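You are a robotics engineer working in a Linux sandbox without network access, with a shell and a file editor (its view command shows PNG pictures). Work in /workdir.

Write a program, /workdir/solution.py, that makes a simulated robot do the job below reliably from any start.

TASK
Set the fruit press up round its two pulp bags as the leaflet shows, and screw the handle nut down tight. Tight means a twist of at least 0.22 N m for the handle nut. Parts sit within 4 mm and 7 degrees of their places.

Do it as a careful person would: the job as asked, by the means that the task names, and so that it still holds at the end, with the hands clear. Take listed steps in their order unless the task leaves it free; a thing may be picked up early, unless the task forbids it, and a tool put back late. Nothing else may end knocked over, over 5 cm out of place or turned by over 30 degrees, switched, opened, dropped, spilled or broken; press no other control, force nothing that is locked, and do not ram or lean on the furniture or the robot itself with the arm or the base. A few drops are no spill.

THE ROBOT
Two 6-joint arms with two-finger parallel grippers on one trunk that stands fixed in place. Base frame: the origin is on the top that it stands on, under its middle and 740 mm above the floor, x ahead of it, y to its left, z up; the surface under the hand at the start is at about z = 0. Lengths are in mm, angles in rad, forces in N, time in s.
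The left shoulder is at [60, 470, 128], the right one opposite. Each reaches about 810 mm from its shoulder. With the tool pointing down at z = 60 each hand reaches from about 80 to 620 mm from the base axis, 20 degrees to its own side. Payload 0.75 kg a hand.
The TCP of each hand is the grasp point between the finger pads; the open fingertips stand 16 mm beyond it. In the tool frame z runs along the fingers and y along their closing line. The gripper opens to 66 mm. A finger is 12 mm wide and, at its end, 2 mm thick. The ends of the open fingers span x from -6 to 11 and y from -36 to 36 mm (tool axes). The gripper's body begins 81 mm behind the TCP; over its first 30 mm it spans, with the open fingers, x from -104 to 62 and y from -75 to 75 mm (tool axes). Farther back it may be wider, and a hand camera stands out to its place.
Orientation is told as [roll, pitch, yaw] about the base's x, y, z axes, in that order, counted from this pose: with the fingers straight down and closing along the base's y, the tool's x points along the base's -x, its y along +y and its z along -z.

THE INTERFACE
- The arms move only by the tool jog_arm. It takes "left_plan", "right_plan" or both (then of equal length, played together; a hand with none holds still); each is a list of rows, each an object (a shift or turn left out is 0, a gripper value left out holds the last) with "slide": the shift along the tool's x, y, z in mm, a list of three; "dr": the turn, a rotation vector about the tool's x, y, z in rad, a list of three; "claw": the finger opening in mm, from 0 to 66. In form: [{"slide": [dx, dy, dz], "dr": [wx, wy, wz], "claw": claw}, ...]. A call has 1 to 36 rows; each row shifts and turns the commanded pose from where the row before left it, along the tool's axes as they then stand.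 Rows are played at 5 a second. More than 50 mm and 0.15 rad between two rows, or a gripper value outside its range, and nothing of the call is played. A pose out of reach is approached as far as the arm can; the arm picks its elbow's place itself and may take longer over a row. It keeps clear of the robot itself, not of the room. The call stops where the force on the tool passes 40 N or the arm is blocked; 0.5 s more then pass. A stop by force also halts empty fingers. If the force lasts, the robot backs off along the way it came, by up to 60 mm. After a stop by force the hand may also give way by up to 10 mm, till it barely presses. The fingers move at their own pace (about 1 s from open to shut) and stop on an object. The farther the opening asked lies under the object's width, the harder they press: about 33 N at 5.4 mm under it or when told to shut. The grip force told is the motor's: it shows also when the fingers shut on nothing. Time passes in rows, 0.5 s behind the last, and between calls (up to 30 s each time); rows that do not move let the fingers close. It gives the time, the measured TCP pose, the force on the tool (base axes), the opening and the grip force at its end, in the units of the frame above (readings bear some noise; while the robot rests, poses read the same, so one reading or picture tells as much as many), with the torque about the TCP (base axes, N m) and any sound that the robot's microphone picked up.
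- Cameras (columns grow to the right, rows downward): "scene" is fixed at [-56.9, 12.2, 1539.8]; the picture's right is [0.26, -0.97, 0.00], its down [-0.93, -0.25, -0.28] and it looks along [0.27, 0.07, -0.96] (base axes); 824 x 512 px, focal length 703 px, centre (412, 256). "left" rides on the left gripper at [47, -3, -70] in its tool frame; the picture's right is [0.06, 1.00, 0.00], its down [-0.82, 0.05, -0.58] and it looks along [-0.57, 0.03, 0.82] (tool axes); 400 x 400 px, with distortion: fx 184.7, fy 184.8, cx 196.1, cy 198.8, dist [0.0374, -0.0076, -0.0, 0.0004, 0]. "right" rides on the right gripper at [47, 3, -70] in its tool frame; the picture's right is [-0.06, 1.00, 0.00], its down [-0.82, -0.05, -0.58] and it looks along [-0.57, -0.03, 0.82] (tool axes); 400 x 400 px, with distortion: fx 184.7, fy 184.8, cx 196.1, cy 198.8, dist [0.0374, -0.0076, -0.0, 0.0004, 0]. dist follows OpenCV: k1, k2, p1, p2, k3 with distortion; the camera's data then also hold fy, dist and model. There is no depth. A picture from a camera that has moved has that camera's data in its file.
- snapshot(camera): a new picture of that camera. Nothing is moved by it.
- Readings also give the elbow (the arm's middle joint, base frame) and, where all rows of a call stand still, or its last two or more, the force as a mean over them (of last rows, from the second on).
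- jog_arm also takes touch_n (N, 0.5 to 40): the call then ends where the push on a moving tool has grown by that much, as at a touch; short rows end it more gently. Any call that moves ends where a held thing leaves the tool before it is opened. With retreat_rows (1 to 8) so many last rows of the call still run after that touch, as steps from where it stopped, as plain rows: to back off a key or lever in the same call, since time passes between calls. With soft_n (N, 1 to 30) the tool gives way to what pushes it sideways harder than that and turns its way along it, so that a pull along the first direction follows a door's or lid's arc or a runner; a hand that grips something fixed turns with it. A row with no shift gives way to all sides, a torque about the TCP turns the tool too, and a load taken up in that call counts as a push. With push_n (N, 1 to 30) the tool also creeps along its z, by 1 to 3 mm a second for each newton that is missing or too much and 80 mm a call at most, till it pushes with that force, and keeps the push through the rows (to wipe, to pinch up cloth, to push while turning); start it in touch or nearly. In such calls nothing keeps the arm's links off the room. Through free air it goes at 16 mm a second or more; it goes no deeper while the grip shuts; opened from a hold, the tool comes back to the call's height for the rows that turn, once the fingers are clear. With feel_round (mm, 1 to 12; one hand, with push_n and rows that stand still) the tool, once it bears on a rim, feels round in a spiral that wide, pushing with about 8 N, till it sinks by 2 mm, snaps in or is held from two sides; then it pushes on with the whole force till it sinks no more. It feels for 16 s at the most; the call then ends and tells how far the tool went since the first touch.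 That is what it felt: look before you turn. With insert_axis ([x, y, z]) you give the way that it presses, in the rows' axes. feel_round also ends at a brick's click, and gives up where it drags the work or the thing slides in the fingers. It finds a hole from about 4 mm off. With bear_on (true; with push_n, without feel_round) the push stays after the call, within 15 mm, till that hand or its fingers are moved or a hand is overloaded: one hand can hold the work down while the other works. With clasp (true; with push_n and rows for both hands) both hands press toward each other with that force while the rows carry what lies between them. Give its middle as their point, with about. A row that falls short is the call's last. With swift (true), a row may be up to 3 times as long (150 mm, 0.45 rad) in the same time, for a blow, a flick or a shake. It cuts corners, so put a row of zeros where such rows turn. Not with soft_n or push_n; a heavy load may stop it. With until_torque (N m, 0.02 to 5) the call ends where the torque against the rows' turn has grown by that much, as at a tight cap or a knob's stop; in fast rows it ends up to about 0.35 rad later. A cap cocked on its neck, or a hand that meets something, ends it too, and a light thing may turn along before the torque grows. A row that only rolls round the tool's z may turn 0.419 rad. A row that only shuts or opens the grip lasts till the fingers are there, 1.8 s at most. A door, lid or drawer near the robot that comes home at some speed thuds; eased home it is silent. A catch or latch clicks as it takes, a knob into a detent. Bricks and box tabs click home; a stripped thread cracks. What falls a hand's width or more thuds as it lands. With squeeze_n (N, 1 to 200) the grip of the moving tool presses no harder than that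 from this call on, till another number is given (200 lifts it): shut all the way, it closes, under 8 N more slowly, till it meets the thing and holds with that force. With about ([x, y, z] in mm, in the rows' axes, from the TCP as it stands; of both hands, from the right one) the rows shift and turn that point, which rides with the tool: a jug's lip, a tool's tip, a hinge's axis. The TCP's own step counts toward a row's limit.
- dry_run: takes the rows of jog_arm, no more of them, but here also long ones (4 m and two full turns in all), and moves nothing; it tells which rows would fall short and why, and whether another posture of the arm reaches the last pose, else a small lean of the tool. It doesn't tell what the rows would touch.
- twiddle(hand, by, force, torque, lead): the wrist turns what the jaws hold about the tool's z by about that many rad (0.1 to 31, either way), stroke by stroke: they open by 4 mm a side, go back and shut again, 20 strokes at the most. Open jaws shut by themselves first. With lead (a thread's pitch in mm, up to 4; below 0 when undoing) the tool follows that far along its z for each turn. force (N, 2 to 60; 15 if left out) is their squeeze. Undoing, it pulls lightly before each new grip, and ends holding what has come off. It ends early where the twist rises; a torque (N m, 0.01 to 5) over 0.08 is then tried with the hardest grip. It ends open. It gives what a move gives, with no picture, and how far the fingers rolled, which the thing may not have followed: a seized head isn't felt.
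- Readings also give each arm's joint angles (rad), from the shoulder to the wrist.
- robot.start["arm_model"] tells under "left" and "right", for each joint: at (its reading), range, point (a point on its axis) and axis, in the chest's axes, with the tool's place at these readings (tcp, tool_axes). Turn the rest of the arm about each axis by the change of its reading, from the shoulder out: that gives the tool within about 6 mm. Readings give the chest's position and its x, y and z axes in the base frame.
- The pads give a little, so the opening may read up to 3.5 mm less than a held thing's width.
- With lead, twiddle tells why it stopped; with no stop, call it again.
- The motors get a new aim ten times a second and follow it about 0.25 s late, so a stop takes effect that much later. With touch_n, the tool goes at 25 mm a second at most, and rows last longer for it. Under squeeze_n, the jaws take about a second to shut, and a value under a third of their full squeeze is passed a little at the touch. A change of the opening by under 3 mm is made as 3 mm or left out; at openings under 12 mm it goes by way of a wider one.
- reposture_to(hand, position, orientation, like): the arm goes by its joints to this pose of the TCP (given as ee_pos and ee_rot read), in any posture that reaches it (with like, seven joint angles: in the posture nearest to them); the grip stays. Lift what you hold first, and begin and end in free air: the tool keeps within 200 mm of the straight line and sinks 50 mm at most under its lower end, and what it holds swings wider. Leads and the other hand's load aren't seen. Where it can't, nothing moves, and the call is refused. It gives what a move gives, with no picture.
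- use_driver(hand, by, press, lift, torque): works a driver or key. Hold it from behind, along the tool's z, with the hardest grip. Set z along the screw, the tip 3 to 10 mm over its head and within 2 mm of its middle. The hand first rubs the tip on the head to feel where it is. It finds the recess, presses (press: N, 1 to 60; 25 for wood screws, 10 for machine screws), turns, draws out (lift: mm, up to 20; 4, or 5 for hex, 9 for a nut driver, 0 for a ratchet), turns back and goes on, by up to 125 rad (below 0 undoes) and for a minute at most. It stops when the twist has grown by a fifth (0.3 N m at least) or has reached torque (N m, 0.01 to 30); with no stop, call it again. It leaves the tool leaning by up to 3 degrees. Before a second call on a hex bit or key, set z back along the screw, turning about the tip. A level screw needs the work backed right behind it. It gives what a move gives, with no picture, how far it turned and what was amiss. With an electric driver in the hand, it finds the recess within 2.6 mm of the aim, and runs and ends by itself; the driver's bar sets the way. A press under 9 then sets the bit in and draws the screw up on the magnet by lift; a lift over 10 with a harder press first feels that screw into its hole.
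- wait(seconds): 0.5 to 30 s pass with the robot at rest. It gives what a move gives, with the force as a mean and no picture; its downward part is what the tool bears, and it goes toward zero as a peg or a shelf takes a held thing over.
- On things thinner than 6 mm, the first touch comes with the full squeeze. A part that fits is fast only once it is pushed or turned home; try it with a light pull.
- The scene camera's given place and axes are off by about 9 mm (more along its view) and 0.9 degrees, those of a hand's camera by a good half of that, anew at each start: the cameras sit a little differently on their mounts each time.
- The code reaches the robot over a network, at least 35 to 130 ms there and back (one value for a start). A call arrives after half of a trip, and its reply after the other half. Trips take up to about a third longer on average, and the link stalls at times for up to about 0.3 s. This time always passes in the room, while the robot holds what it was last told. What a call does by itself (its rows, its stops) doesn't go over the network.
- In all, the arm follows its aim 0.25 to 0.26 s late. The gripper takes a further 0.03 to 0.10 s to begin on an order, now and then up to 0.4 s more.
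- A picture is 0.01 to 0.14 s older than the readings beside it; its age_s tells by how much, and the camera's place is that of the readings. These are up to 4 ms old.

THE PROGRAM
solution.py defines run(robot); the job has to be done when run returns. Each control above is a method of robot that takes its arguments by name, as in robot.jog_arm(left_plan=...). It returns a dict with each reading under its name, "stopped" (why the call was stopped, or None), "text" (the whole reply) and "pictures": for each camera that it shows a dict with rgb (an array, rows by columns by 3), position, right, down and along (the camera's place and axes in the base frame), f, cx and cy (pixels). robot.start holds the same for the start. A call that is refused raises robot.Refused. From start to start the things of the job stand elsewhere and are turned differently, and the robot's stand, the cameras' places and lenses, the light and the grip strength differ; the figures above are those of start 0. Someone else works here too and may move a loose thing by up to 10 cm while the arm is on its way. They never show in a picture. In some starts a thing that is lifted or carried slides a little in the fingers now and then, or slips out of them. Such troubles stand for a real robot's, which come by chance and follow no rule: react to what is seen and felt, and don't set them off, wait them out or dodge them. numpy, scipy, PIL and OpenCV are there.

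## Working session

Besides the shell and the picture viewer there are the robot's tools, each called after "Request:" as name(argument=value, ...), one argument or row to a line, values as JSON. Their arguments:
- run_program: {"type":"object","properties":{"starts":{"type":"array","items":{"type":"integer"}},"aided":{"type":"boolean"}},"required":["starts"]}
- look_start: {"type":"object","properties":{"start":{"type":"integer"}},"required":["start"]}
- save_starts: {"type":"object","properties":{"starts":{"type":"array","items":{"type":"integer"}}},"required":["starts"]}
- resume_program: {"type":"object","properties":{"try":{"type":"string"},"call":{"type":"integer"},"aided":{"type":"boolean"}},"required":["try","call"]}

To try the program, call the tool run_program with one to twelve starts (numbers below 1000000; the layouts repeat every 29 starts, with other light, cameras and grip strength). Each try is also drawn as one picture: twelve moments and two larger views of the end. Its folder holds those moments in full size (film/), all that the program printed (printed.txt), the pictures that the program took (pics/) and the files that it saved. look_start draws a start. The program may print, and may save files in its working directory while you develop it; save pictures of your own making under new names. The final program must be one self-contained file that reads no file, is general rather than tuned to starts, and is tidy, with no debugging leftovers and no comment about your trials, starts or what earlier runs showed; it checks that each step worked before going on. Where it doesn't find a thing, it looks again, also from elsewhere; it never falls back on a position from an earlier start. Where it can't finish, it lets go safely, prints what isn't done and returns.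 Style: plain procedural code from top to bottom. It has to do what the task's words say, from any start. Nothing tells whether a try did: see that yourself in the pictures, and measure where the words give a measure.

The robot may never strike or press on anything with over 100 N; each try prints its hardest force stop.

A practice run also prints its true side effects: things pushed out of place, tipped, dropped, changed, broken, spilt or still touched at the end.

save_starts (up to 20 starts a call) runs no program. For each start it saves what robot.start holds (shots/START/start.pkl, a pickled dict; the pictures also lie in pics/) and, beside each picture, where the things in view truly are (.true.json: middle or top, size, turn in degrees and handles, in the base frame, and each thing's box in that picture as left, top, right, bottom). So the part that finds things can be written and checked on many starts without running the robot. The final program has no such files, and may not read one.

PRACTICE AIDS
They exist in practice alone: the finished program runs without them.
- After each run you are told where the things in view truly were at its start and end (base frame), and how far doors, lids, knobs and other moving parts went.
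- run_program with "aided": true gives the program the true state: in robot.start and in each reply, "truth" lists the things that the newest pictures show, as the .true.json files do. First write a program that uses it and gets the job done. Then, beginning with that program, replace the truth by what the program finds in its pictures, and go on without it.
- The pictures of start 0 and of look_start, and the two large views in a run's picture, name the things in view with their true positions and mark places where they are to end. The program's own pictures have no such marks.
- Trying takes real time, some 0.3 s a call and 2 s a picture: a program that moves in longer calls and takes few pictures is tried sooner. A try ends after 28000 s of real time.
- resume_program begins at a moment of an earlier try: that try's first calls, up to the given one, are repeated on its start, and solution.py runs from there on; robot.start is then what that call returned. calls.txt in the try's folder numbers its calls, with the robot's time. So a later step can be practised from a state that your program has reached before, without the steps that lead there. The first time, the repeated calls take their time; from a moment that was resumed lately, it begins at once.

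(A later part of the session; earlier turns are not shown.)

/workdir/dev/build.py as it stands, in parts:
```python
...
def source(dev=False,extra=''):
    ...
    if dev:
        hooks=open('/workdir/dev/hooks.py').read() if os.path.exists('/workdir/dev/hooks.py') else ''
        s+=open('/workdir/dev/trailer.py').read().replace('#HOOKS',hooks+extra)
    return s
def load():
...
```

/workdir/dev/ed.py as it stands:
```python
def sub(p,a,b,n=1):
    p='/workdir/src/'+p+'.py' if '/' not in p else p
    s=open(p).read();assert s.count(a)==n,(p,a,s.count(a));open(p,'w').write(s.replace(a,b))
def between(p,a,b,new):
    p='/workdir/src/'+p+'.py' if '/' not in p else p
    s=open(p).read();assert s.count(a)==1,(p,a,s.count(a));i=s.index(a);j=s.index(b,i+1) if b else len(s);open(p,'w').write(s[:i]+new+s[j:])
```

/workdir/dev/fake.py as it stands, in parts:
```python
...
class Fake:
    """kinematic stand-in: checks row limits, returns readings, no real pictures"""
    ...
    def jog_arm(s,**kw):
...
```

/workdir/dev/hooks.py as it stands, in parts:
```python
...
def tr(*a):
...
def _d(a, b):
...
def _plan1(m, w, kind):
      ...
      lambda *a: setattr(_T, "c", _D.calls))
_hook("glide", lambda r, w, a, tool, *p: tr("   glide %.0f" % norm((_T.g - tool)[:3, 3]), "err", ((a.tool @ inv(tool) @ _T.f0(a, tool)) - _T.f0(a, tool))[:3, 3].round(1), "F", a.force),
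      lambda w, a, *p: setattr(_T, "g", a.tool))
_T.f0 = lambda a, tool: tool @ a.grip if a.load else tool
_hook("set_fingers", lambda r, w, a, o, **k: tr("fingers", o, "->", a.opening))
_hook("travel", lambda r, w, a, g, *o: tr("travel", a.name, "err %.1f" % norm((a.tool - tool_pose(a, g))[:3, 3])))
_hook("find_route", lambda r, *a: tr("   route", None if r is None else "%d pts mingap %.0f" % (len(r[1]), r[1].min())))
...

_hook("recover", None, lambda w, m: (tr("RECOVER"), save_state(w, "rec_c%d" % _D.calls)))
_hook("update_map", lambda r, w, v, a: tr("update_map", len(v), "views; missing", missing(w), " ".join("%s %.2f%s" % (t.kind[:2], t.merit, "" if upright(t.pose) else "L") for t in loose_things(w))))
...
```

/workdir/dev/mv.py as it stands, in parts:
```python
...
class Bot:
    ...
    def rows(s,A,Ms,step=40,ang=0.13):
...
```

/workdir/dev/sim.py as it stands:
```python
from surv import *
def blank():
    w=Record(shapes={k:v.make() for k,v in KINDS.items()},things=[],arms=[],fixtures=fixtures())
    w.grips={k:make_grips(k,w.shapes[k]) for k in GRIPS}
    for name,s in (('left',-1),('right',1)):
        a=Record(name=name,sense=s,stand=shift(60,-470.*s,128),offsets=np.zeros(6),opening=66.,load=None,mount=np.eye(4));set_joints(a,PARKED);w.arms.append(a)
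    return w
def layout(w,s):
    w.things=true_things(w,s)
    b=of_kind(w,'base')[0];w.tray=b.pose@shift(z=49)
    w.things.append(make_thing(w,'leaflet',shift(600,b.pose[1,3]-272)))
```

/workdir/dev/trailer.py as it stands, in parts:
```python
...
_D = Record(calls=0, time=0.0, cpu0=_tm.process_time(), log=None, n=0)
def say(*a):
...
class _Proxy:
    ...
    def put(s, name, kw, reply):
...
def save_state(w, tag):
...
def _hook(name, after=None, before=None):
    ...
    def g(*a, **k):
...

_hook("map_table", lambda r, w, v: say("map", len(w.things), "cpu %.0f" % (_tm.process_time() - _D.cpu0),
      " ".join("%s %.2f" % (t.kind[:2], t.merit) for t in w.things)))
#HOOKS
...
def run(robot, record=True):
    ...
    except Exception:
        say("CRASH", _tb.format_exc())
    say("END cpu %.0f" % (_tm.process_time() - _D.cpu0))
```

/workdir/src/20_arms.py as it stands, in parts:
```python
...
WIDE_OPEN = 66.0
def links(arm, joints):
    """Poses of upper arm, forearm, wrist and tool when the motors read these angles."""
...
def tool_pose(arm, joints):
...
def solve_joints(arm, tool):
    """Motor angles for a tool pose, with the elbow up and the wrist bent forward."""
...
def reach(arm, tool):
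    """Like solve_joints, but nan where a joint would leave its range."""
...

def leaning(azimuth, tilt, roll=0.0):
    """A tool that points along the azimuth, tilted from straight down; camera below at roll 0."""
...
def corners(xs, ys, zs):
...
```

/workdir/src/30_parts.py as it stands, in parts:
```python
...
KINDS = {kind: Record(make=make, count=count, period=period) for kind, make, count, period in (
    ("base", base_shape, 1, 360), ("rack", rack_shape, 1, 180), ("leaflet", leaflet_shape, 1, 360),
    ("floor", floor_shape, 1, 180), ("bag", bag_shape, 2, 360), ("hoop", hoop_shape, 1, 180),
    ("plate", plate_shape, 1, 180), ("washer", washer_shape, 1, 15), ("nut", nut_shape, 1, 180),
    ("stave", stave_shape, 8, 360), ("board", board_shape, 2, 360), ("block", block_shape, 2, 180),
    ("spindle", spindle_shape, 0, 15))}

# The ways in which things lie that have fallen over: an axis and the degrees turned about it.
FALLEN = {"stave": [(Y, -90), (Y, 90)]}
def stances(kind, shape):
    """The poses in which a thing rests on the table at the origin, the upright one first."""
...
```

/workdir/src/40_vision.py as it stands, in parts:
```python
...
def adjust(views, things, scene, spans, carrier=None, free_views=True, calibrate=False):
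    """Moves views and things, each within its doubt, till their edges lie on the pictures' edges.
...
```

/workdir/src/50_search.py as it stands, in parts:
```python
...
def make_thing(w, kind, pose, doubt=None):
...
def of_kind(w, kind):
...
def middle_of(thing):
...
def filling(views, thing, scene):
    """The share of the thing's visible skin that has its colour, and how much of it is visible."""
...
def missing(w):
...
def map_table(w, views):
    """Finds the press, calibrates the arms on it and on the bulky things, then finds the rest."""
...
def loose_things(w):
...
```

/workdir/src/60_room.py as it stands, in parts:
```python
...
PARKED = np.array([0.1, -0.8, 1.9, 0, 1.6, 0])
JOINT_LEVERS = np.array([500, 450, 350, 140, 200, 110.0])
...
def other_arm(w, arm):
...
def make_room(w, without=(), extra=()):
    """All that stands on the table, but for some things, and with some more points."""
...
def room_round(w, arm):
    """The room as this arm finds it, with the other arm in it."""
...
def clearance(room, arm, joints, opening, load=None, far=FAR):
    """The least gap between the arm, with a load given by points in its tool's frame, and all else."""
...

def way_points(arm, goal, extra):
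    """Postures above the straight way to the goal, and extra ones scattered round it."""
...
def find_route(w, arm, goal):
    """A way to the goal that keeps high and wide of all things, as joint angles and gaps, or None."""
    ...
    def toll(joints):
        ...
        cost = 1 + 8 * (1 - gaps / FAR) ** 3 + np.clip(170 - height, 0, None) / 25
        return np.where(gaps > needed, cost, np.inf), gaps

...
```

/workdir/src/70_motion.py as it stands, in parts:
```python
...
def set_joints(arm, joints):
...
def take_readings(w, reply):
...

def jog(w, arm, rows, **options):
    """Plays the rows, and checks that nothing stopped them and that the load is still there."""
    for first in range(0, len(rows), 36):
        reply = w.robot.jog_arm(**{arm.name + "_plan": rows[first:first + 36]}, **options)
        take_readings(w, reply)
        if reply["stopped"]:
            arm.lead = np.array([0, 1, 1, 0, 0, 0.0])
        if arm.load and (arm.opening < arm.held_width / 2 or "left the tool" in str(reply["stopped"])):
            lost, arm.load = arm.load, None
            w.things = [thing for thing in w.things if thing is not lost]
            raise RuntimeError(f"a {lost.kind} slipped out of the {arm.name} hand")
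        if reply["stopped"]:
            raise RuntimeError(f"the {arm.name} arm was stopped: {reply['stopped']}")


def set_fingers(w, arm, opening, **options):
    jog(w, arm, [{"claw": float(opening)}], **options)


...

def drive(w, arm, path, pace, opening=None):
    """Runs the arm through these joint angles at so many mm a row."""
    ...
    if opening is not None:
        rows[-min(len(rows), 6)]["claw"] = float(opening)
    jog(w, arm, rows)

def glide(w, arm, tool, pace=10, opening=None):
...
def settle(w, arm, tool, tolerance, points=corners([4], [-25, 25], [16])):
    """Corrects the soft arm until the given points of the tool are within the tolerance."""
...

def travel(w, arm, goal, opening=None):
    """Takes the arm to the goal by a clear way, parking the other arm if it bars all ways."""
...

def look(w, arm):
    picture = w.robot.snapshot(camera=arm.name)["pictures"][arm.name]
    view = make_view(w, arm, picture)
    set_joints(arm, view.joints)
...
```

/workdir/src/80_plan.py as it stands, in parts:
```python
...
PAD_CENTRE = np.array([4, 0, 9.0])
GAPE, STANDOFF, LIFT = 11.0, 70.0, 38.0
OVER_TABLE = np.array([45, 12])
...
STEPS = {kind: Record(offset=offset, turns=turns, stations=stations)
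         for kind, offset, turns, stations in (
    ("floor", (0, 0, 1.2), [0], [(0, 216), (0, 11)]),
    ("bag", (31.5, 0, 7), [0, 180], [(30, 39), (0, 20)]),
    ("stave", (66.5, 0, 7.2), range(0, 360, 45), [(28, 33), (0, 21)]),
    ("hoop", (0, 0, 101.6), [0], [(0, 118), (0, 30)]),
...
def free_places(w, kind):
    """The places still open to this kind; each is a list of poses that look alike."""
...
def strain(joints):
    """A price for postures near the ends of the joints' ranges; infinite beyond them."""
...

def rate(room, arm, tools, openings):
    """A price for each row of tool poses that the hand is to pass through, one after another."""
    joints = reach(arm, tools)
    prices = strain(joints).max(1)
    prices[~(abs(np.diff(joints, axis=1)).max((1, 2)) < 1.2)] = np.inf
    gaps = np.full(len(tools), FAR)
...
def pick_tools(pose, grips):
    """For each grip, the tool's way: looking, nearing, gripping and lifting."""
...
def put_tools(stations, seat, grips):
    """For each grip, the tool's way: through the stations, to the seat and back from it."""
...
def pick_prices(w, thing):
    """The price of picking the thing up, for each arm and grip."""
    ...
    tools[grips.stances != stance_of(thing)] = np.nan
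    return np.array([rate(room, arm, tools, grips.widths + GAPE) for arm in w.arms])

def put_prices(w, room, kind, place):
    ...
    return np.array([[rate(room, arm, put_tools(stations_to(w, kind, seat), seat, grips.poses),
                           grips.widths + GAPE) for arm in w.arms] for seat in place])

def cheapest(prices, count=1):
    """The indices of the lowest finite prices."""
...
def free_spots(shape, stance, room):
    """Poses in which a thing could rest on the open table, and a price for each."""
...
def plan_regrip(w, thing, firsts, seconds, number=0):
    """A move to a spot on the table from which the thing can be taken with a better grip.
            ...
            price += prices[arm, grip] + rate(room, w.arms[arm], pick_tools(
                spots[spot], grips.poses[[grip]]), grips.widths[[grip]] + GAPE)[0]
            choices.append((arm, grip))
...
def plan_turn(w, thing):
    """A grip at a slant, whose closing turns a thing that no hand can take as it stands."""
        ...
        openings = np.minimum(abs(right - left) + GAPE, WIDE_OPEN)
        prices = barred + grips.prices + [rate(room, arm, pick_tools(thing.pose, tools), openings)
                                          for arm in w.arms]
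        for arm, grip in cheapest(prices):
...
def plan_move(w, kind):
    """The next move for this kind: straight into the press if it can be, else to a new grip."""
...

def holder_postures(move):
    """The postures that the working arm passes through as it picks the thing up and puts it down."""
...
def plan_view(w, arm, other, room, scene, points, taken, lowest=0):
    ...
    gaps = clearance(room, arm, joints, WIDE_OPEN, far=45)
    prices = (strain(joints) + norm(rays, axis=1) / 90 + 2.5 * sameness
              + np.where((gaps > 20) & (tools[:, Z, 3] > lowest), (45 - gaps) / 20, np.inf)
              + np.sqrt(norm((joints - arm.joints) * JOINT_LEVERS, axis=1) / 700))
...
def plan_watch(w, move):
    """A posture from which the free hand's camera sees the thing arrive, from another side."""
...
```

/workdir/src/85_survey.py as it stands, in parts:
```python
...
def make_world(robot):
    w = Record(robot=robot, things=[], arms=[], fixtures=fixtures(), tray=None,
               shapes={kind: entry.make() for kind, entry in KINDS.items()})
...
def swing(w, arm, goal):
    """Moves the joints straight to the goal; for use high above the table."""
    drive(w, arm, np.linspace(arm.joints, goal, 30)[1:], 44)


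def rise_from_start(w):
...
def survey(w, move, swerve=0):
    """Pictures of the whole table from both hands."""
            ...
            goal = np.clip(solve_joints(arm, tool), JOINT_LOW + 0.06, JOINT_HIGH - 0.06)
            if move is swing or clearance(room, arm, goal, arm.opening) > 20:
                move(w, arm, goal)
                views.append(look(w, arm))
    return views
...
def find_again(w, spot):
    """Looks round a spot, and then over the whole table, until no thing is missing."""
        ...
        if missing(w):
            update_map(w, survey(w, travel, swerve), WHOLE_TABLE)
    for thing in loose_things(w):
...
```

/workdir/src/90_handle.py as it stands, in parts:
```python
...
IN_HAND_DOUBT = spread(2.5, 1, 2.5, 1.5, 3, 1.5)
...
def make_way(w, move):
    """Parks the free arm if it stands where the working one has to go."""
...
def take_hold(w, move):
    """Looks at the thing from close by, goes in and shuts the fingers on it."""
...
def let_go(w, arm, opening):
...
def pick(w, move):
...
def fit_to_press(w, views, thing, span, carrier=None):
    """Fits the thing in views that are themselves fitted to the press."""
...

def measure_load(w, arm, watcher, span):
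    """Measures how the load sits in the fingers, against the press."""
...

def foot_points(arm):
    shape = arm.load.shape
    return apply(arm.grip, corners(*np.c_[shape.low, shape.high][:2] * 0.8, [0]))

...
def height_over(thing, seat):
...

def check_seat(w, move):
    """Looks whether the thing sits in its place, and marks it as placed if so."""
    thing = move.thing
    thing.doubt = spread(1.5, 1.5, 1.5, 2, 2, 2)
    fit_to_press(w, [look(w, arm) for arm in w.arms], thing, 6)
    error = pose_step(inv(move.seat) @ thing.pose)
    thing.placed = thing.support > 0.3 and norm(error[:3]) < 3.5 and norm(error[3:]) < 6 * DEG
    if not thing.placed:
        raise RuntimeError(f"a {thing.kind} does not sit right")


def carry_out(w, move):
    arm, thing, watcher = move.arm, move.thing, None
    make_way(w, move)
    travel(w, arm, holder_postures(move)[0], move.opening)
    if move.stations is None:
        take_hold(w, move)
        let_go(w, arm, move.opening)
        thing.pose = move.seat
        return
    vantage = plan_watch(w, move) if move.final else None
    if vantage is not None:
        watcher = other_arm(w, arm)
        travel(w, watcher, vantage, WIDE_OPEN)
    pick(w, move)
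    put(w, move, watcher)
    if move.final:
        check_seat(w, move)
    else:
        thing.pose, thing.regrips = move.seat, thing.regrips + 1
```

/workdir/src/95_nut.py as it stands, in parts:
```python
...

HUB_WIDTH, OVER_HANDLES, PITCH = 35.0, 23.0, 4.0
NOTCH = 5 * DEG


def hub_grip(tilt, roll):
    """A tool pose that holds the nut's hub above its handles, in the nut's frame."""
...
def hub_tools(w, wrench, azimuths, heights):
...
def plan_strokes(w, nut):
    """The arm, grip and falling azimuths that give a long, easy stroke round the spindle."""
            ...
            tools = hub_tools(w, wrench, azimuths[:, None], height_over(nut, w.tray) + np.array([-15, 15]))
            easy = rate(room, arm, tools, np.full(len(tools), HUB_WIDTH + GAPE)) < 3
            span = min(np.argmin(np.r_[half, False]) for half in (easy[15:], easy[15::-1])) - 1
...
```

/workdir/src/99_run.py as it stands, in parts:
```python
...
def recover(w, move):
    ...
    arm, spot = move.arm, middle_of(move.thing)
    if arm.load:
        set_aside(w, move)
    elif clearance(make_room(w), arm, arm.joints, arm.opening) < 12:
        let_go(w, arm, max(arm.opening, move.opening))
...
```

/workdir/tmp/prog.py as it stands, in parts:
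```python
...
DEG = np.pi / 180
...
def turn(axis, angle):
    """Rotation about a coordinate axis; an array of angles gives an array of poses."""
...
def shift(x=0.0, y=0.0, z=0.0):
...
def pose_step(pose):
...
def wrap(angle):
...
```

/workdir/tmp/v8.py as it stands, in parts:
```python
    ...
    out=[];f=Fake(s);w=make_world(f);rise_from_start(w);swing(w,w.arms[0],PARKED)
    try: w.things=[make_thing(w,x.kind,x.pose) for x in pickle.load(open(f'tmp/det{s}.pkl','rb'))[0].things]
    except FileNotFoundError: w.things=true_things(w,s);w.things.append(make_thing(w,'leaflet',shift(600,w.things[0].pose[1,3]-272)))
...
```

```bash
cd /workdir && cat > tmp/e.py <<'EOF'
import sys;sys.path.insert(0,'dev')
from ed import *
# ---- shoulder load
sub('20_arms','''def leaning(''','''def shoulder_load(arm, joints, mass):
    """The torque in N m that the arm's weight and a load of so many kg put on the shoulder."""
    _, fore, wrist, tool = links(arm, joints)
    levers = [norm((link - arm.stand)[..., :2, 3], axis=-1) for link in (fore, wrist, tool)]
    return 0.00981 * sum(share * lever for share, lever in zip((0.99, 0.89, 0.38 + mass), levers))


def leaning(''')
sub('30_parts','''# The ways in which things lie''','''MASSES = {"floor": 0.47, "bag": 0.32, "hoop": 0.2, "nut": 0.2}

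# The ways in which things lie''')
sub('80_plan','''def rate(room, arm, tools, openings):
    """A price for each row of tool poses that the hand is to pass through, one after another."""
    joints = reach(arm, tools)
    prices = strain(joints).max(1)
''','''def rate(room, arm, tools, openings, kind):
    """A price for each row of tool poses that a hand with such a thing is to pass through."""
    joints = reach(arm, tools)
    prices = (strain(joints) + burden(arm, joints, kind)).max(1)
''')
sub('60_room','''def way_points(''','''def burden(arm, joints, kind):
    """A price for carrying such a thing far from the shoulder; infinite where that would stall."""
    torque = shoulder_load(arm, joints, MASSES.get(kind, 0))
    return np.where(torque < 12.4, 4 * np.clip(torque - 11.2, 0, None) ** 2, np.inf)


def way_points(''')
sub('60_room','''        return np.where(gaps > needed, cost, np.inf), gaps''','''        if arm.load:
            cost += np.minimum(burden(arm, joints, arm.load.kind), 20)
        return np.where(gaps > needed, cost, np.inf), gaps''')
sub('80_plan','rate(room, arm, tools, grips.widths + GAPE) for','rate(room, arm, tools, grips.widths + GAPE, thing.kind) for')
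sub('80_plan','''                           grips.widths + GAPE) for arm in w.arms] for seat in place])''','''                           grips.widths + GAPE, kind) for arm in w.arms] for seat in place])''')
sub('80_plan','grips.widths[[grip]] + GAPE)[0]','grips.widths[[grip]] + GAPE, thing.kind)[0]')
sub('80_plan','''        prices = barred + grips.prices + [rate(room, arm, pick_tools(thing.pose, tools), openings)
                                          for arm in w.arms]''','''        prices = barred + grips.prices + [
            rate(room, arm, pick_tools(thing.pose, tools), openings, thing.kind) for arm in w.arms]''')
sub('80_plan','''    prices = (strain(joints) + norm(rays, axis=1) / 90 + 2.5 * sameness
              + np.where((gaps > 20) & (tools[:, Z, 3] > lowest), (45 - gaps) / 20, np.inf)''','''    open_air = (gaps > 20) & (tools[:, Z, 3] > lowest) & (tools[:, X, 3] > 70)
    prices = (strain(joints) + norm(rays, axis=1) / 90 + 2.5 * sameness
              + np.where(open_air, (45 - gaps) / 20, np.inf)''')
# ---- motion
between('70_motion','def jog(','\n\ndef set_fingers','''def jog(w, arm, rows, **options):
    """Plays the rows. Raises if the load is lost or the arm is stopped; a torque stop is returned."""
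    for first in range(0, len(rows), 36):
        reply = w.robot.jog_arm(**{arm.name + "_plan": rows[first:first + 36]}, **options)
        take_readings(w, reply)
        stop = reply["stopped"]
        if stop:
            arm.lead = np.array([0, 1, 1, 0, 0, 0.0])
        if arm.load and (arm.opening < arm.held_width / 2 or "left the tool" in str(stop)):
            lost, arm.load = arm.load, None
            w.things = [thing for thing in w.things if thing is not lost]
            raise RuntimeError(f"a {lost.kind} slipped out of the {arm.name} hand")
        if stop and "until_torque" not in options:
            raise RuntimeError(f"the {arm.name} arm was {stop.split(';')[0]}")
        if stop:
            return stop
    return None
''')
sub('70_motion','def drive(w, arm, path, pace, opening=None):','def drive(w, arm, path, pace, opening=None, **options):')
sub('70_motion','''= float(opening)
    jog(w, arm, rows)''','''= float(opening)
    return jog(w, arm, rows, **options)''')
between('70_motion','def travel(','\n\ndef look','''def go(w, arm, goal, opening=None):
    """Takes the arm to the goal if there is a clear way, and tells whether there was."""
    if norm((goal - arm.joints) * JOINT_LEVERS) < (40 if goal is PARKED else 2):
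        if opening and abs(opening - arm.opening) > 1:
            set_fingers(w, arm, opening)
        return True
    route = find_route(w, arm, goal)
    if route is None:
        return False
    path, gaps = route
    drive(w, arm, path, np.clip(0.9 * gaps, 8, 38), opening)
    if norm((arm.tool - tool_pose(arm, goal))[:3, 3]) > 22:
        set_joints(arm, goal)
        drive(w, arm, path[:-8:-1], 12)
        raise RuntimeError(f"the {arm.name} arm met something on its way")
    return True


def travel(w, arm, goal, opening=None):
    """Takes the arm to the goal, parking the other arm if it bars all ways."""
    if not go(w, arm, goal, opening):
        if not (go(w, other_arm(w, arm), PARKED) and go(w, arm, goal, opening)):
            raise RuntimeError(f"the {arm.name} arm finds no clear way")
''')
sub('85_survey','''            if vantage is not None:
                travel(w, arm, vantage, WIDE_OPEN)
                views.append''','''            if vantage is not None and go(w, arm, vantage, WIDE_OPEN):
                views.append''')
sub('85_survey','''    drive(w, arm, np.linspace(arm.joints, goal, 30)[1:], 44)
''','''    drive(w, arm, np.linspace(arm.joints, goal, 30)[1:], 44)
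    return True
''')
sub('85_survey','''            if move is swing or clearance(room, arm, goal, arm.opening) > 20:
                move(w, arm, goal)
''','''            if (move is swing or clearance(room, arm, goal, arm.opening) > 20) and move(w, arm, goal):
''')
sub('85_survey','survey(w, travel, swerve)','survey(w, go, swerve)')
# ---- handling
between('90_handle','def measure_load(','\n\ndef foot_points','''def seek_load(w, arm, view):
    """Finds a load that has sagged or turned in the fingers."""
    thing, pads = arm.load, arm.tool @ shift(*PAD_CENTRE)
    trials = []
    for sag, degrees, _ in corners((0, -6), (0, -8, 8, -16, 16, -26, 26), [0]):
        pose = shift(z=sag) @ pads @ turn(Y, degrees * DEG) @ inv(pads) @ arm.tool @ arm.grip
        trial = make_thing(w, thing.kind, pose, thing.doubt)
        scene = [trial if item is thing else item for item in w.things]
        adjust([view], [trial], scene, (9, 5, 2.5), free_views=False)
        trials.append((trial.support * filling([view], trial, scene)[0] - abs(degrees) / 300, trial.pose))
    thing.pose = max(trials, key=lambda trial: trial[0])[1]


def measure_load(w, arm, watcher, span):
    """Measures how the load sits in the fingers, against the press."""
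    views = [look(w, camera) for camera in (arm, watcher) if camera]
    thing, axes = arm.load, inv(arm.grip) @ shift(*PAD_CENTRE)
    thing.doubt = twists(axes) @ IN_HAND_DOUBT
    fit_to_press(w, views, thing, span, views[0])
    if thing.support < 0.3:
        views = [look(w, camera) for camera in (arm, watcher) if camera]
        seek_load(w, arm, views[0])
        fit_to_press(w, views, thing, 5, views[0])
    arm.grip = inv(arm.tool) @ thing.pose
''')
between('90_handle','def check_seat(','\n\ndef carry_out','''def check_seat(w, move):
    """Looks whether the thing sits in its place, and marks it as placed if so."""
    thing, views = move.thing, [look(w, arm) for arm in w.arms]
    thing.pose, thing.doubt = move.seat, spread(1.2, 1.2, 1, 1.2, 1.2, 1.5)
    fit_to_press(w, views, thing, 5)
    error = pose_step(inv(move.seat) @ thing.pose)
    thing.placed = (thing.support > 0.25 and filling(views, thing, w.things)[0] > 0.6
                    and norm(error[:3]) < 4 and norm(error[3:]) < 7 * DEG)
    if not thing.placed:
        raise RuntimeError(f"a {thing.kind} does not sit right")
''')
sub('90_handle','''    if vantage is not None:
        watcher = other_arm(w, arm)
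        travel(w, watcher, vantage, WIDE_OPEN)
''','''    if vantage is not None and go(w, other_arm(w, arm), vantage, WIDE_OPEN):
        watcher = other_arm(w, arm)
''')
sub('95_nut','OVER_HANDLES, PITCH = 35.0, 23.0, 4.0','OVER_HANDLES, PITCH, LOOSE = 35.0, 23.0, 2.0, 52.0')
sub('95_nut','''NOTCH = 5 * DEG
''','''NOTCH = 5 * DEG
# Twists in N m, as the motors tell them: the one aimed at, and the least that is taken as tight.
TIGHT, TIGHT_ENOUGH = 0.45, 0.36
''')
sub('95_nut','HUB_WIDTH + GAPE)) < 3','LOOSE), None) < 3')
open('src/95_nut.py','a').write('''

def hub_azimuth(w, wrench):
    """The azimuth that the hand has got to."""
    middle = wrench.azimuths.mean()
    return middle + wrap(heading(inv(w.tray) @ wrench.arm.tool @ inv(wrench.grip)) - middle)


def grip_hub(w, wrench, nut):
    """Looks how far down the nut is, and takes its hub at the beginning of a stroke."""
    arm = wrench.arm
    nut.placed, nut.doubt = False, spread(0.5, 0.5, 1.5, 1, 1, 10)
    fit_to_press(w, [look(w, arm)], nut, 6)
    nut.placed = True
    settle(w, arm, hub_tools(w, wrench, wrench.azimuths[0], height_over(nut, w.tray)), 1.6)
    set_fingers(w, arm, 0, squeeze_n=200)
    if abs(arm.opening - HUB_WIDTH) > 4:
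        raise RuntimeError("the grip on the nut's hub missed")


def turn_hub(w, wrench, nut, azimuths, pace, **options):
    """Turns the nut through these azimuths, bearing lightly on it; tells whether the twist rose."""
    arm, start = wrench.arm, hub_azimuth(w, wrench)
    heights = height_over(nut, w.tray) - 1.5 + PITCH * (azimuths - start) / (2 * np.pi)
    stop = drive(w, arm, solve_joints(arm, hub_tools(w, wrench, azimuths, heights)), pace, **options)
    turned = hub_azimuth(w, wrench) - start
    nut.pose = nut.pose @ turn(Z, turned) @ shift(z=PITCH * turned / (2 * np.pi))
    return bool(stop) or arm.torque[Z] > 0.2


def tighten(w, wrench):
    """Turns on in small steps until the nut is tight; returns the greatest twist."""
    arm, peak = wrench.arm, 0.0
    for _ in range(14):
        glide(w, arm, w.tray @ turn(Z, -3.5 * DEG) @ inv(w.tray) @ arm.tool, 8)
        peak = max(peak, arm.torque[Z])
        if peak > TIGHT or (peak > TIGHT_ENOUGH and arm.torque[Z] < peak - 0.1):
            break
    return peak


def swing_back(w, wrench, nut):
    """Lets go of the hub and takes the open fingers back over the handles."""
    set_fingers(w, wrench.arm, LOOSE)
    azimuths = np.linspace(hub_azimuth(w, wrench), wrench.azimuths[0], 25)[1:]
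    heights = height_over(nut, w.tray) + np.minimum(6, 1.5 * np.minimum(range(2, 26), range(23, -1, -1)))
    drive(w, wrench.arm, solve_joints(wrench.arm, hub_tools(w, wrench, azimuths, heights)), 44)


def screw_down(w):
    """Runs the nut down to the washer stroke by stroke, and tightens it."""
    nut, washer = of_kind(w, "nut")[0], of_kind(w, "washer")[0]
    wrench = plan_strokes(w, nut)
    arm, snug = wrench.arm, False
    first = hub_tools(w, wrench, wrench.azimuths[0], height_over(nut, w.tray))
    travel(w, other_arm(w, arm), PARKED)
    travel(w, arm, solve_joints(arm, shift(z=28) @ first), LOOSE)
    glide(w, arm, first, 7)
    for _ in range(40):
        grip_hub(w, wrench, nut)
        gap = height_over(nut, washer.pose) - washer.shape.high[Z]
        if snug and tighten(w, wrench) > TIGHT_ENOUGH:
            let_go(w, arm, LOOSE)
            if gap > 3:
                raise RuntimeError("the nut binds before it is down")
            return
        snug = not snug and turn_hub(w, wrench, nut, wrench.azimuths[1:], 44 if gap > 2.2 else 26,
                                     until_torque=0.25 if gap > 2.2 else 0.15)
        swing_back(w, wrench, nut)
    raise RuntimeError("the nut does not get tight")
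''')
open('src/99_run.py','w').write('''

# ---------------------------------------------------------------- the job

def set_aside(w, move):
    """Takes a load that has not found its place back to the table."""
    arm, thing = move.arm, move.thing
    if move.final and norm(thing.pose[:2, 3] - move.seat[:2, 3]) < 15:
        for station in move.stations[::-1]:
            if height_over(thing, station) < 0:
                glide(w, arm, station @ inv(arm.grip), 5)
    elif thing.pose[Z, 3] < LIFT:
        glide(w, arm, shift(z=LIFT) @ arm.tool, 8)
    measure_load(w, arm, None, 10)
    room, grips = room_round(w, arm), inv(arm.grip)[None]
    spots, prices = free_spots(thing.shape, stances(thing.kind, thing.shape)[move.stance], room)
    prices += strain(reach(arm, spots @ grips)) + norm((spots - thing.pose)[:, :3, 3], axis=1) / 300
    for (spot,) in cheapest(prices, 200):
        tools = pick_tools(shift(z=5) @ spots[spot], grips)
        if rate(room, arm, tools, np.array([move.opening]), thing.kind)[0] < 8:
            move.seat, move.stations, move.final = spots[spot], shift(z=OVER_TABLE) @ spots[spot], False
            return put(w, move, None)
    raise RuntimeError(f"there is no room to set a {thing.kind} down")


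def free_hands(w):
    """Sets down what a hand holds, and draws the hands back from whatever they are close to."""
    for arm in w.arms:
        if arm.load:
            set_aside(w, w.move)
        elif clearance(make_room(w), arm, arm.joints, arm.opening) < 12:
            let_go(w, arm, min(max(arm.opening + GAPE, 20), WIDE_OPEN))


def next_kind(w):
    """The first kind in the leaflet's order that is not all in place."""
    for kind in STEPS:
        if sum(thing.placed for thing in of_kind(w, kind)) < KINDS[kind].count:
            return kind
    return None


def work_on(w):
    """Carries on with the job from where it stands, to its end or to the next mishap."""
    free_hands(w)
    find_again(w, middle_of(w.move.thing) if w.move else None)
    while next_kind(w):
        w.move = None
        if next_kind(w) in missing(w):
            raise RuntimeError(f"a {next_kind(w)} is not to be found")
        w.move = plan_fetch(w, next_kind(w)) or plan_move(w, next_kind(w))
        carry_out(w, w.move)
    w.move = None
    screw_down(w)


def assemble(w):
    """Does the job, trying again after mishaps as long as that gets it further; tells if it is done."""
    placed, fruitless = 0, 0
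    while fruitless < 6:
        try:
            work_on(w)
            return True
        except (RuntimeError, w.robot.Refused) as mishap:
            print(f"Mishap: {mishap}.")
        before, placed = placed, sum(thing.placed for thing in w.things)
        fruitless = 1 if placed > before else fruitless + 1
    return False


def withdraw(w):
    """Leaves the hands empty and clear of the press."""
    try:
        free_hands(w)
        for arm in w.arms:
            go(w, arm, PARKED)
    except (RuntimeError, w.robot.Refused) as mishap:
        print(f"The hands could not withdraw: {mishap}.")


def run(robot):
    w = make_world(robot)
    rise_from_start(w)
    map_table(w, survey(w, swing))
    w.tray = of_kind(w, "base")[0].pose @ shift(z=49)
    done = assemble(w)
    withdraw(w)
    if done:
        print("The press is set up and its nut is tight.")
    else:
        left = [kind for kind in STEPS
                if sum(thing.placed for thing in of_kind(w, kind)) < KINDS[kind].count]
        print(f"Not done: {''.join(f'placing the {kind}, ' for kind in left)}tightening the nut.")
''')
sub('85_survey','tray=None,','tray=None, move=None,')
sub('80_plan','''def holder_postures(''','''def as_built(w, kind):
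    """The things as they will stand when this kind's turn has come."""
    earlier = list(STEPS)[:list(STEPS).index(kind)]
    coming = [make_thing(w, other, place[0]) for other in earlier for place in free_places(w, other)]
    return [thing for thing in w.things if thing.placed or thing.kind not in earlier], coming


def plan_fetch(w, kind):
    """A move that fetches a later part which the growing press would put out of reach, or None."""
    if kind not in ("bag", "stave"):
        return None
    for thing in loose_things(w):
        if thing.kind not in ("bag", "stave") and not thing.regrips:
            staying, coming = as_built(w, thing.kind)
            later = Record(**{**vars(w), "things": staying + coming})
            if pick_prices(later, thing).min() > 12:
                prices, both = w.grips[thing.kind].prices, Record(**{**vars(w), "things": w.things + coming})
                firsts = pick_prices(w, thing) + prices
                if firsts.min() < pick_prices(later, thing).min() - 4:
                    move = plan_regrip(both, thing, firsts, np.array([prices, prices]))
                    if move:
                        return move
    return None


def holder_postures(''')
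sub('/workdir/dev/hooks.py','''_hook("recover", None, lambda w, m: (tr("RECOVER"), save_state(w, "rec_c%d" % _D.calls)))''','''_hook("work_on", None, lambda w: (tr("RECOVER"), save_state(w, "rec_c%d" % _D.calls)))
_hook("screw_down", None, lambda w: (tr("==== SCREW"), save_state(w, "screw_c%d" % _D.calls)))
_hook("plan_fetch", lambda m, w, k: m and (tr("FETCH"), _plan1(m, w, k)))
_hook("grip_hub", lambda r, w, wr, nut: tr("hub h %.1f" % height_over(nut, w.tray), "sup %.2f" % nut.support))
_hook("turn_hub", lambda r, w, wr, *a, **k: tr("stroke", r, "az %.0f" % ((hub_azimuth(w, wr) - wr.azimuths[0]) / DEG), "T", wr.arm.torque, "F", wr.arm.force))
_hook("tighten", lambda r, w, wr: say("tighten %.2f" % r))
_hook("jog", lambda r, *a, **k: r and tr("STOP", r))
_hook("seek_load", lambda r, w, a, v: tr("seek", _d(a.tool @ a.grip, a.load.pose)))
_hook("filling", lambda r, v, t, s: _sys._getframe(2).f_code.co_name == "check_seat" and tr("fill %.2f" % r[0]))''')
sub('/workdir/dev/hooks.py','_hook("travel", lambda r, w, a, g, *o: tr("travel", a.name,','_hook("go", lambda r, w, a, g, *o: tr("travel", r, a.name,')
sub('/workdir/dev/hooks.py','"F", a.force),\n      lambda w, a, *p','"F", a.force, "Tz %.2f" % a.torque[2]),\n      lambda w, a, *p')
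sub('/workdir/dev/trailer.py','''say("map", len(w.things), "cpu %.0f" % (_tm.process_time() - _D.cpu0),
      " ".join("%s %.2f" % (t.kind[:2], t.merit) for t in w.things)))''','''say("map", len(w.things), "cpu %.0f" % (_tm.process_time() - _D.cpu0),
      " ".join("%s %.2f" % (t.kind[:2], t.merit) for t in w.things if t.merit < 0.4)))''')
sub('/workdir/dev/trailer.py','say("CRASH", _tb.format_exc())','say("CRASH", _tb.format_exc()[-600:])')
sub('/workdir/dev/trailer.py','say("END cpu %.0f" % (_tm.process_time() - _D.cpu0))','say("END cpu %.0f" % (_tm.process_time() - _D.cpu0), "MB", __import__("resource").getrusage(0).ru_maxrss // 1024)')
EOF
python tmp/e.py
cat > tmp/v3.py <<'EOF'
import sys;sys.path.insert(0,'dev')
from sim import *
prog.tr=lambda *a:None
w=blank()
for s in map(int,sys.argv[1:]):
    layout(w,s);t=time.time();out=[]
    fs=[f for f in glob.glob('runs/*/state_01_floor*') if int(f.split('/')[1].split('start')[1])%29==s]
    if fs: w.things=[make_thing(w,x.kind,x.pose) for x in pickle.load(open(sorted(fs)[-1],'rb'))['things']]
    elif glob.glob(f'tmp/det{s}.pkl'): w.things=[make_thing(w,x.kind,x.pose) for x in pickle.load(open(f'tmp/det{s}.pkl','rb'))[0].things]
    w.tray=w.things[0].pose@shift(z=49)
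    for kind in STEPS:
        while any(not x.placed for x in of_kind(w,kind)):
            try: m=plan_fetch(w,kind) or plan_move(w,kind)
            except RuntimeError as e:
                out.append('FAIL '+kind);x=[x for x in of_kind(w,kind) if not x.placed][0];x.pose=free_places(w,kind)[0][0];x.placed=True;continue
            k=m.thing.kind;tilt=np.degrees(np.arccos(-m.grip[2,2]));g=clearance(make_room(w,[m.thing]),m.arm,reach(m.arm,pick_tools(m.thing.pose,m.grip)),m.width+GAPE).min()
            g2=0 if m.stations is None else clearance(make_room(w,[m.thing]),m.arm,reach(m.arm,put_tools(m.stations,m.seat,m.grip)),m.width+GAPE).min()
            sl=shoulder_load(m.arm,holder_postures(m),MASSES.get(k,0)).max()
            if k!=kind or not m.final or sl>11.5 or min(g,g2)<2 or tilt>55: out.append('%s%s%s%s%d/%d(%.0f,%.0f%s)'%('FETCH'*(k!=kind),k[:3],'' if m.final else '*' if m.stations is not None else 'TURN%d'%np.degrees(wrap(heading(m.seat)-heading(m.thing.pose))),m.arm.name[0].upper(),tilt+.5,m.width,g,g2,',%.1f'%sl if sl>11.5 else ''))
            m.thing.pose=m.seat;m.thing.placed=m.final;m.thing.regrips+=not m.final
            if m.thing.regrips>3: out.append('LOOP');m.thing.placed=True
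    print(s,len(w.things),round(time.time()-t),' '.join(out),flush=True)
EOF
(python tmp/v3.py $(seq 0 2 28) > tmp/o1.txt 2>&1 &  python tmp/v3.py $(seq 1 2 28) > tmp/o2.txt 2>&1; wait); cat tmp/o1.txt tmp/o2.txt | sort -n
```

```text
0 22 8 bag*R50/39(16,56,11.8) sta*L40/42(55,46) boa*R0/9(21,21) bloR60/24(5,7) blo*R10/24(17,17)
1 17 7 bagR50/39(36,2,11.8) staL60/9(16,6) sta*L30/42(49,60) sta*L10/42(52,50) sta*L70/9(30,30) boa*R0/9(21,20) FAIL block
2 22 8 bag*R0/41(54,42) sta*L20/42(34,36) sta*R60/9(14,49)
3 22 7 bagR50/39(47,2,11.6) sta*L0/9(53,40) blo*R0/24(17,17)
4 22 7 sta*L30/42(60,47) sta*L70/42(56,23)
5 22 9 bag*R10/41(53,60) sta*L30/42(20,60) sta*L20/42(60,60) boa*R0/9(21,21) blo*R0/24(17,17)
6 22 8 floR40/5(13,11,11.6) sta*L20/42(46,60) sta*L40/42(60,60) staTURN-8L80/42(27,0) sta*L80/42(40,48)
7 22 8 bag*R0/41(60,51) bag*R20/41(57,33) sta*L20/42(12,60) boa*R0/9(19,21) blo*R0/24(17,17)
8 17 7 bag*R0/41(37,60) sta*L50/42(49,60) sta*L60/42(20,60) sta*L80/9(52,52) bloR60/24(5,7)
9 22 8 bag*R40/39(16,32,11.6) bagTURN-47L40/39(21,0,12.0) bag*L40/39(21,43,12.0) sta*L0/9(40,60) bloR60/24(5,7)
10 17 5 bagR70/39(46,4,11.8) bag*R20/41(58,44) sta*L30/42(29,31)
11 17 5 sta*L0/9(60,60)
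12 17 6 bag*R0/41(34,60) staR70/9(16,6) sta*L10/42(53,60) blo*R0/24(17,17)
13 17 5 bag*R0/41(45,60) sta*L0/9(44,40)
14 22 9 bag*R20/41(27,47) sta*L50/9(22,21) sta*L60/9(36,56) sta*R80/9(15,22) bloR60/24(5,7) blo*R0/24(17,17)
15 22 6 
16 17 5 bag*R30/41(40,39) sta*L40/9(5,22) bloR60/24(5,7)
17 22 7 sta*L40/42(60,55)
18 17 6 bagR50/39(11,2,12.1) sta*L20/42(60,48) sta*L60/9(35,32) boa*R0/9(21,21)
19 17 7 bag*R40/41(20,60,11.5) sta*L40/42(49,24) sta*L40/42(10,60) boaR50/9(22,2) blo*R0/24(17,17)
20 17 5 sta*L40/9(42,55)
21 22 10 bagTURN-24R60/41(12,0,11.7) bag*R50/39(24,37) staL50/9(2,7) sta*L40/42(60,60) sta*L40/42(36,39) staTURN8L60/9(15,0) sta*L60/9(15,25)
22 17 6 FETCHblo*L40/24(4,18) bag*R20/41(58,25) sta*L30/42(28,37)
23 17 7 bagR70/39(22,4,11.6) bag*R0/41(59,60) sta*L40/42(41,60) sta*L50/9(60,25) blo*R0/24(17,17)
24 17 6 bag*R0/41(46,60) staL60/42(6,15) sta*L30/42(60,39) boa*R0/9(14,21) blo*L30/24(13,18)
25 17 7 sta*L20/42(60,60) sta*L40/42(39,55) sta*L70/9(30,18)
26 17 7 bagR70/39(32,4,11.9) bagTURN15L40/39(4,0,12.1) bag*L40/39(4,55,12.1) sta*L40/42(54,60) staTURN-8L30/9(6,0) sta*L30/9(6,25) boa*R0/9(21,21) bloR60/24(5,7)
27 17 7 bag*R0/41(38,60) sta*L20/42(54,44) sta*L40/42(60,60) boa*R0/9(21,21) bloTURN-15R50/24(9,0) bloR60/24(5,7)
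28 17 6 sta*L40/42(24,21) sta*L40/42(60,21)
```

```bash
cd /workdir && cat > tmp/y5.py <<'EOF'
import sys;sys.path.insert(0,'dev')
from sim import *
prog.tr=lambda *a:None
w=blank();layout(w,1)
print([(t.kind,t.pose[:2,3].round(),round(heading(t.pose)/DEG)) for t in w.things])
b=[t for t in of_kind(w,'block') if t.pose[0,3]>600][0];g=w.grips['block']
print('now',pick_prices(w,b).min(1))
st,co=as_built(w,'block');print('later',pick_prices(Record(**{**vars(w),'things':st+co}),b).min(1))
p=pick_prices(Record(**{**vars(w),'things':[b]}),b);print('alone',p.min(1))
for a,k in cheapest(p,8):
    q=reach(w.arms[a],pick_tools(b.pose,g.poses[k]));print(a,g.poses[k][:3,3],np.arccos(-g.poses[k][2,2])/DEG,p[a,k],[(t.kind,c) for t in w.things if t is not b for c in [clearance(make_room(w,[x for x in w.things if x is not t]),w.arms[a],q,35.).min().round()] if c<10])
EOF
python tmp/y5.py
```

```text
[('base', array([421.,  58.]), 1), ('floor', array([321., 285.]), -1), ('stave', array([638., 475.]), 11), ('stave', array([667., 120.]), 11), ('stave', array([440., 537.]), 167), ('stave', array([698., 358.]), 1), ('stave', array([557., 564.]), 96), ('stave', array([434., 271.]), 28), ('stave', array([615., 183.]), -117), ('stave', array([688., 187.]), -156), ('hoop', array([293., 521.]), -88), ('bag', array([ 383., -337.]), 18), ('board', array([ 394., -185.]), -16), ('block', array([632.,  35.]), -7), ('bag', array([ 532., -131.]), 132), ('block', array([159., -66.]), 39), ('leaflet', array([ 600., -214.]), 0)]
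now [inf inf]
later [inf inf]
alone [0.22  inf]
0 [-33.79   0.    37.79] 59.99999999999999 0.22065273599363572 [('base', np.float64(-41.0))]
0 [-32.32   0.    39.18] 50.00000000000001 0.3430569895643347 [('base', np.float64(-40.0))]
0 [-37.47  -0.    33.05] 50.00000000000001 0.5231507944990197 [('base', np.float64(-38.0)), ('floor', np.float64(9.0)), ('stave', np.float64(9.0)), ('stave', np.float64(9.0)), ('stave', np.float64(9.0)), ('stave', np.float64(9.0)), ('stave', np.float64(9.0)), ('stave', np.float64(9.0)), ('stave', np.float64(9.0)), ('stave', np.float64(9.0)), ('hoop', np.float64(9.0)), ('bag', np.float64(9.0)), ('board', np.float64(9.0)), ('bag', np.float64(9.0)), ('block', np.float64(9.0)), ('leaflet', np.float64(9.0))]
0 [-26.32   0.    32.18] 50.00000000000001 0.6008441044536754 [('base', np.float64(-35.0))]
0 [-36.85  -0.    34.9 ] 40.000000000000014 0.8650935577228273 [('base', np.float64(-38.0))]
0 [-30.85  -0.    27.9 ] 40.000000000000014 1.459167294762258 [('base', np.float64(-40.0))]
0 [-30.72   0.    40.04] 40.000000000000014 1.762647311125181 [('base', np.float64(-40.0))]
0 [-27.79   0.    30.79] 59.99999999999999 1.8960016852900528 [('base', np.float64(-39.0)), ('floor', np.float64(5.0)), ('stave', np.float64(5.0)), ('stave', np.float64(5.0)), ('stave', np.float64(5.0)), ('stave', np.float64(5.0)), ('stave', np.float64(5.0)), ('stave', np.float64(5.0)), ('stave', np.float64(5.0)), ('stave', np.float64(5.0)), ('hoop', np.float64(5.0)), ('bag', np.float64(5.0)), ('board', np.float64(5.0)), ('bag', np.float64(5.0)), ('block', np.float64(5.0)), ('leaflet', np.float64(5.0))]
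```

```bash
cd /workdir && cat > tmp/e.py <<'EOF'
import sys;sys.path.insert(0,'dev')
from ed import *
between('80_plan','def as_built(','\n\ndef holder_postures','''def with_things(w, things):
    return Record(**{**vars(w), "things": things})


def plan_fetch(w, kind):
    """A move that fetches a later part which the growing press would put out of reach, or None."""
    for thing in loose_things(w):
        if kind not in ("bag", "stave") or thing.kind in ("bag", "stave") or thing.regrips > 1:
            continue
        earlier = list(STEPS)[:list(STEPS).index(thing.kind)]
        coming = [make_thing(w, part, place[0]) for part in earlier for place in free_places(w, part)]
        staying = [item for item in w.things if item.placed or item.kind not in earlier]
        later = pick_prices(with_things(w, staying + coming), thing).min()
        if later < 12:
            continue
        prices, now = w.grips[thing.kind].prices, pick_prices(w, thing)
        move = None
        if now.min() < later - 4:
            move = plan_regrip(with_things(w, w.things + coming), thing, now + prices, [prices, prices])
        elif np.isinf(later):
            move = plan_turn(w, thing)
        if move:
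            return move
    return None
''')
between('90_handle','def carry_out(',None,'''def carry_out(w, move):
    arm, thing, watcher = move.arm, move.thing, None
    make_way(w, move)
    travel(w, arm, holder_postures(move)[0], move.opening)
    if move.stations is None:
        take_hold(w, move)
        let_go(w, arm, move.opening)
    else:
        vantage = plan_watch(w, move) if move.final else None
        if vantage is not None and go(w, other_arm(w, arm), vantage, WIDE_OPEN):
            watcher = other_arm(w, arm)
        pick(w, move)
        put(w, move, watcher)
    if move.final:
        check_seat(w, move)
    else:
        thing.pose, thing.regrips = move.seat, thing.regrips + 1
''')
sub('/workdir/dev/fake.py',"s.t=0;","s.Refused=KeyError;s.t=0;")
EOF
python tmp/e.py; python tmp/v3.py 1 27 22
cat > tmp/v8.py <<'EOF'
import sys;sys.path.insert(0,'dev')
from fake import *
import io
prog.locate=lambda w,a,t:None
prog.fit_to_press=lambda w,v,t,*a:setattr(t,'support',1)
prog.filling=lambda *a:(1,1)
prog.aims_for=lambda a,j:tool_pose(a.told,j);prog.tr=lambda *a:out.append(' '.join(map(str,a)))
tk=prog.take_readings
def take(w,r):
    tk(w,r)
    for n in of_kind(w,'nut'):
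        if n.placed and height_over(n,w.tray)<183:
            for a in w.arms:a.torque=np.array([0,0,.5])
prog.take_readings=take
def sf(w,arm,o,**k): jog(w,arm,[{'claw':o or (w.move.width if w.move else 35)}])
prog.set_fingers=sf
for s in map(int,sys.argv[1:]):
    out=[];f=Fake(s);w=make_world(f);rise_from_start(w);swing(w,w.arms[0],PARKED)
    fs=[x for x in glob.glob('runs/*/state_01_floor*') if int(x.split('/')[1].split('start')[1])%29==s]
    w.things=[make_thing(w,x.kind,x.pose) for x in (pickle.load(open(sorted(fs)[-1],'rb'))['things'] if fs else pickle.load(open(f'tmp/det{s}.pkl','rb'))[0].things)]
    w.tray=w.things[0].pose@shift(z=49);t=time.time()
    ok=assemble(w);withdraw(w)
    g=[int(o.split()[-1]) for o in out if 'mingap' in o];t0=[o for o in out if 'SCREW' in o]
    print(s,ok,'cpu',round(time.time()-t),'sim',round(f.t),'calls',f.n,'pics',f.pics,'noroute',sum('route None' in o for o in out),'travels',len(g),sorted(g)[:10],'strokes',sum('stroke' in o for o in out))
open('tmp/o1.txt','w').write('\n'.join(out))
EOF
(python tmp/v8.py 6 > tmp/o2.txt 2>&1 & python tmp/v8.py 4; wait); cat tmp/o2.txt
```

```text
1 17 7 FETCHbloTURN-31L40/24(3,0) FETCHblo*L40/24(3,18) bagR50/39(36,2,11.8) staL60/9(16,6) sta*L30/42(49,60) sta*L20/42(60,50) sta*L70/9(30,30) boa*R0/9(21,21)
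27 17 7 FETCHbloTURN-8R50/24(4,0) bag*R0/41(38,60) sta*L20/42(54,44) sta*L40/42(60,60) boa*R0/9(21,21) bloR60/24(3,12)
22 17 6 FETCHblo*L40/24(4,18) bag*R20/41(58,25) sta*L30/42(28,37)
[0 0s] tighten 0.50
4 True cpu 17 sim 888 calls 377 pics 138 noroute 0 travels 68 [10, 12, 12, 14, 15, 15, 15, 15, 15, 15] strokes 19
[0 0s] tighten 0.50
6 True cpu 17 sim 909 calls 376 pics 136 noroute 0 travels 70 [10, 10, 12, 12, 13, 14, 14, 15, 15, 15] strokes 15
```

```bash
cd /workdir && /usr/bin/time -v python tmp/w7.py 014_start3 2>&1 | grep -i "maximum res\|elapsed\|n=" | cut -c1-200; free -m; nproc; python dev/build.py
```

```text
               total        used        free      shared  buff/cache   available
Mem:            3984         332        3465          13         415        3652
Swap:              0           0           0
2
```

```bash
cd /workdir && cat tmp/w7.py; (cat tmp/w7.py; echo; echo "import resource;print('MB',resource.getrusage(0).ru_maxrss//1024)") > tmp/y6.py; python tmp/y6.py 014_start3 | tail -3 | cut -c1-200
```

```text
import sys;sys.path.insert(0,'dev')
from logs import *
prog.say=lambda *a:None
for d in sys.argv[1:]:
    s=int(d.split('start')[1]);t=time.time()
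    if d<'010': L=pickle.load(open(f'runs/{d}/log.pkl','rb'));w=world(L);V=views(w,L)
    else: L=readlog(d,True);w=world_from(L);V=views_from(w,L,range(54))
    map_table(w,V);print(d,round(time.time()-t),compare(w,s%29)[0],flush=True)
014_start3 35 n=21 scale 0.54% ba 1.8/-0 fl 1.8/0 st 147.7/-41 st 1.4/1 st 0.6/-0 st 1.0/-1 st 2.8/0 st 0.5/-0 st 2.8/-1 st 1.3/0 ho 2.0/1 ba 1.9/-0 bo 1.7/0 bl 2.0/-0 ba 3.2/-0 bo 2.5/0
   merit ba 0.47 ra 0.63 le 0.49 fl 0.76 ba 0.91 ba 0.86 ho 0.62 pl 0.85 wa 0.47 nu 0.81 st 0.72 st 0.71 st 0.71 st 0.72 st 0.67 st 0.69 st 0.65 bo 0.76 bo 0.74 bl 0.88 bl 0.82
MB 342
```

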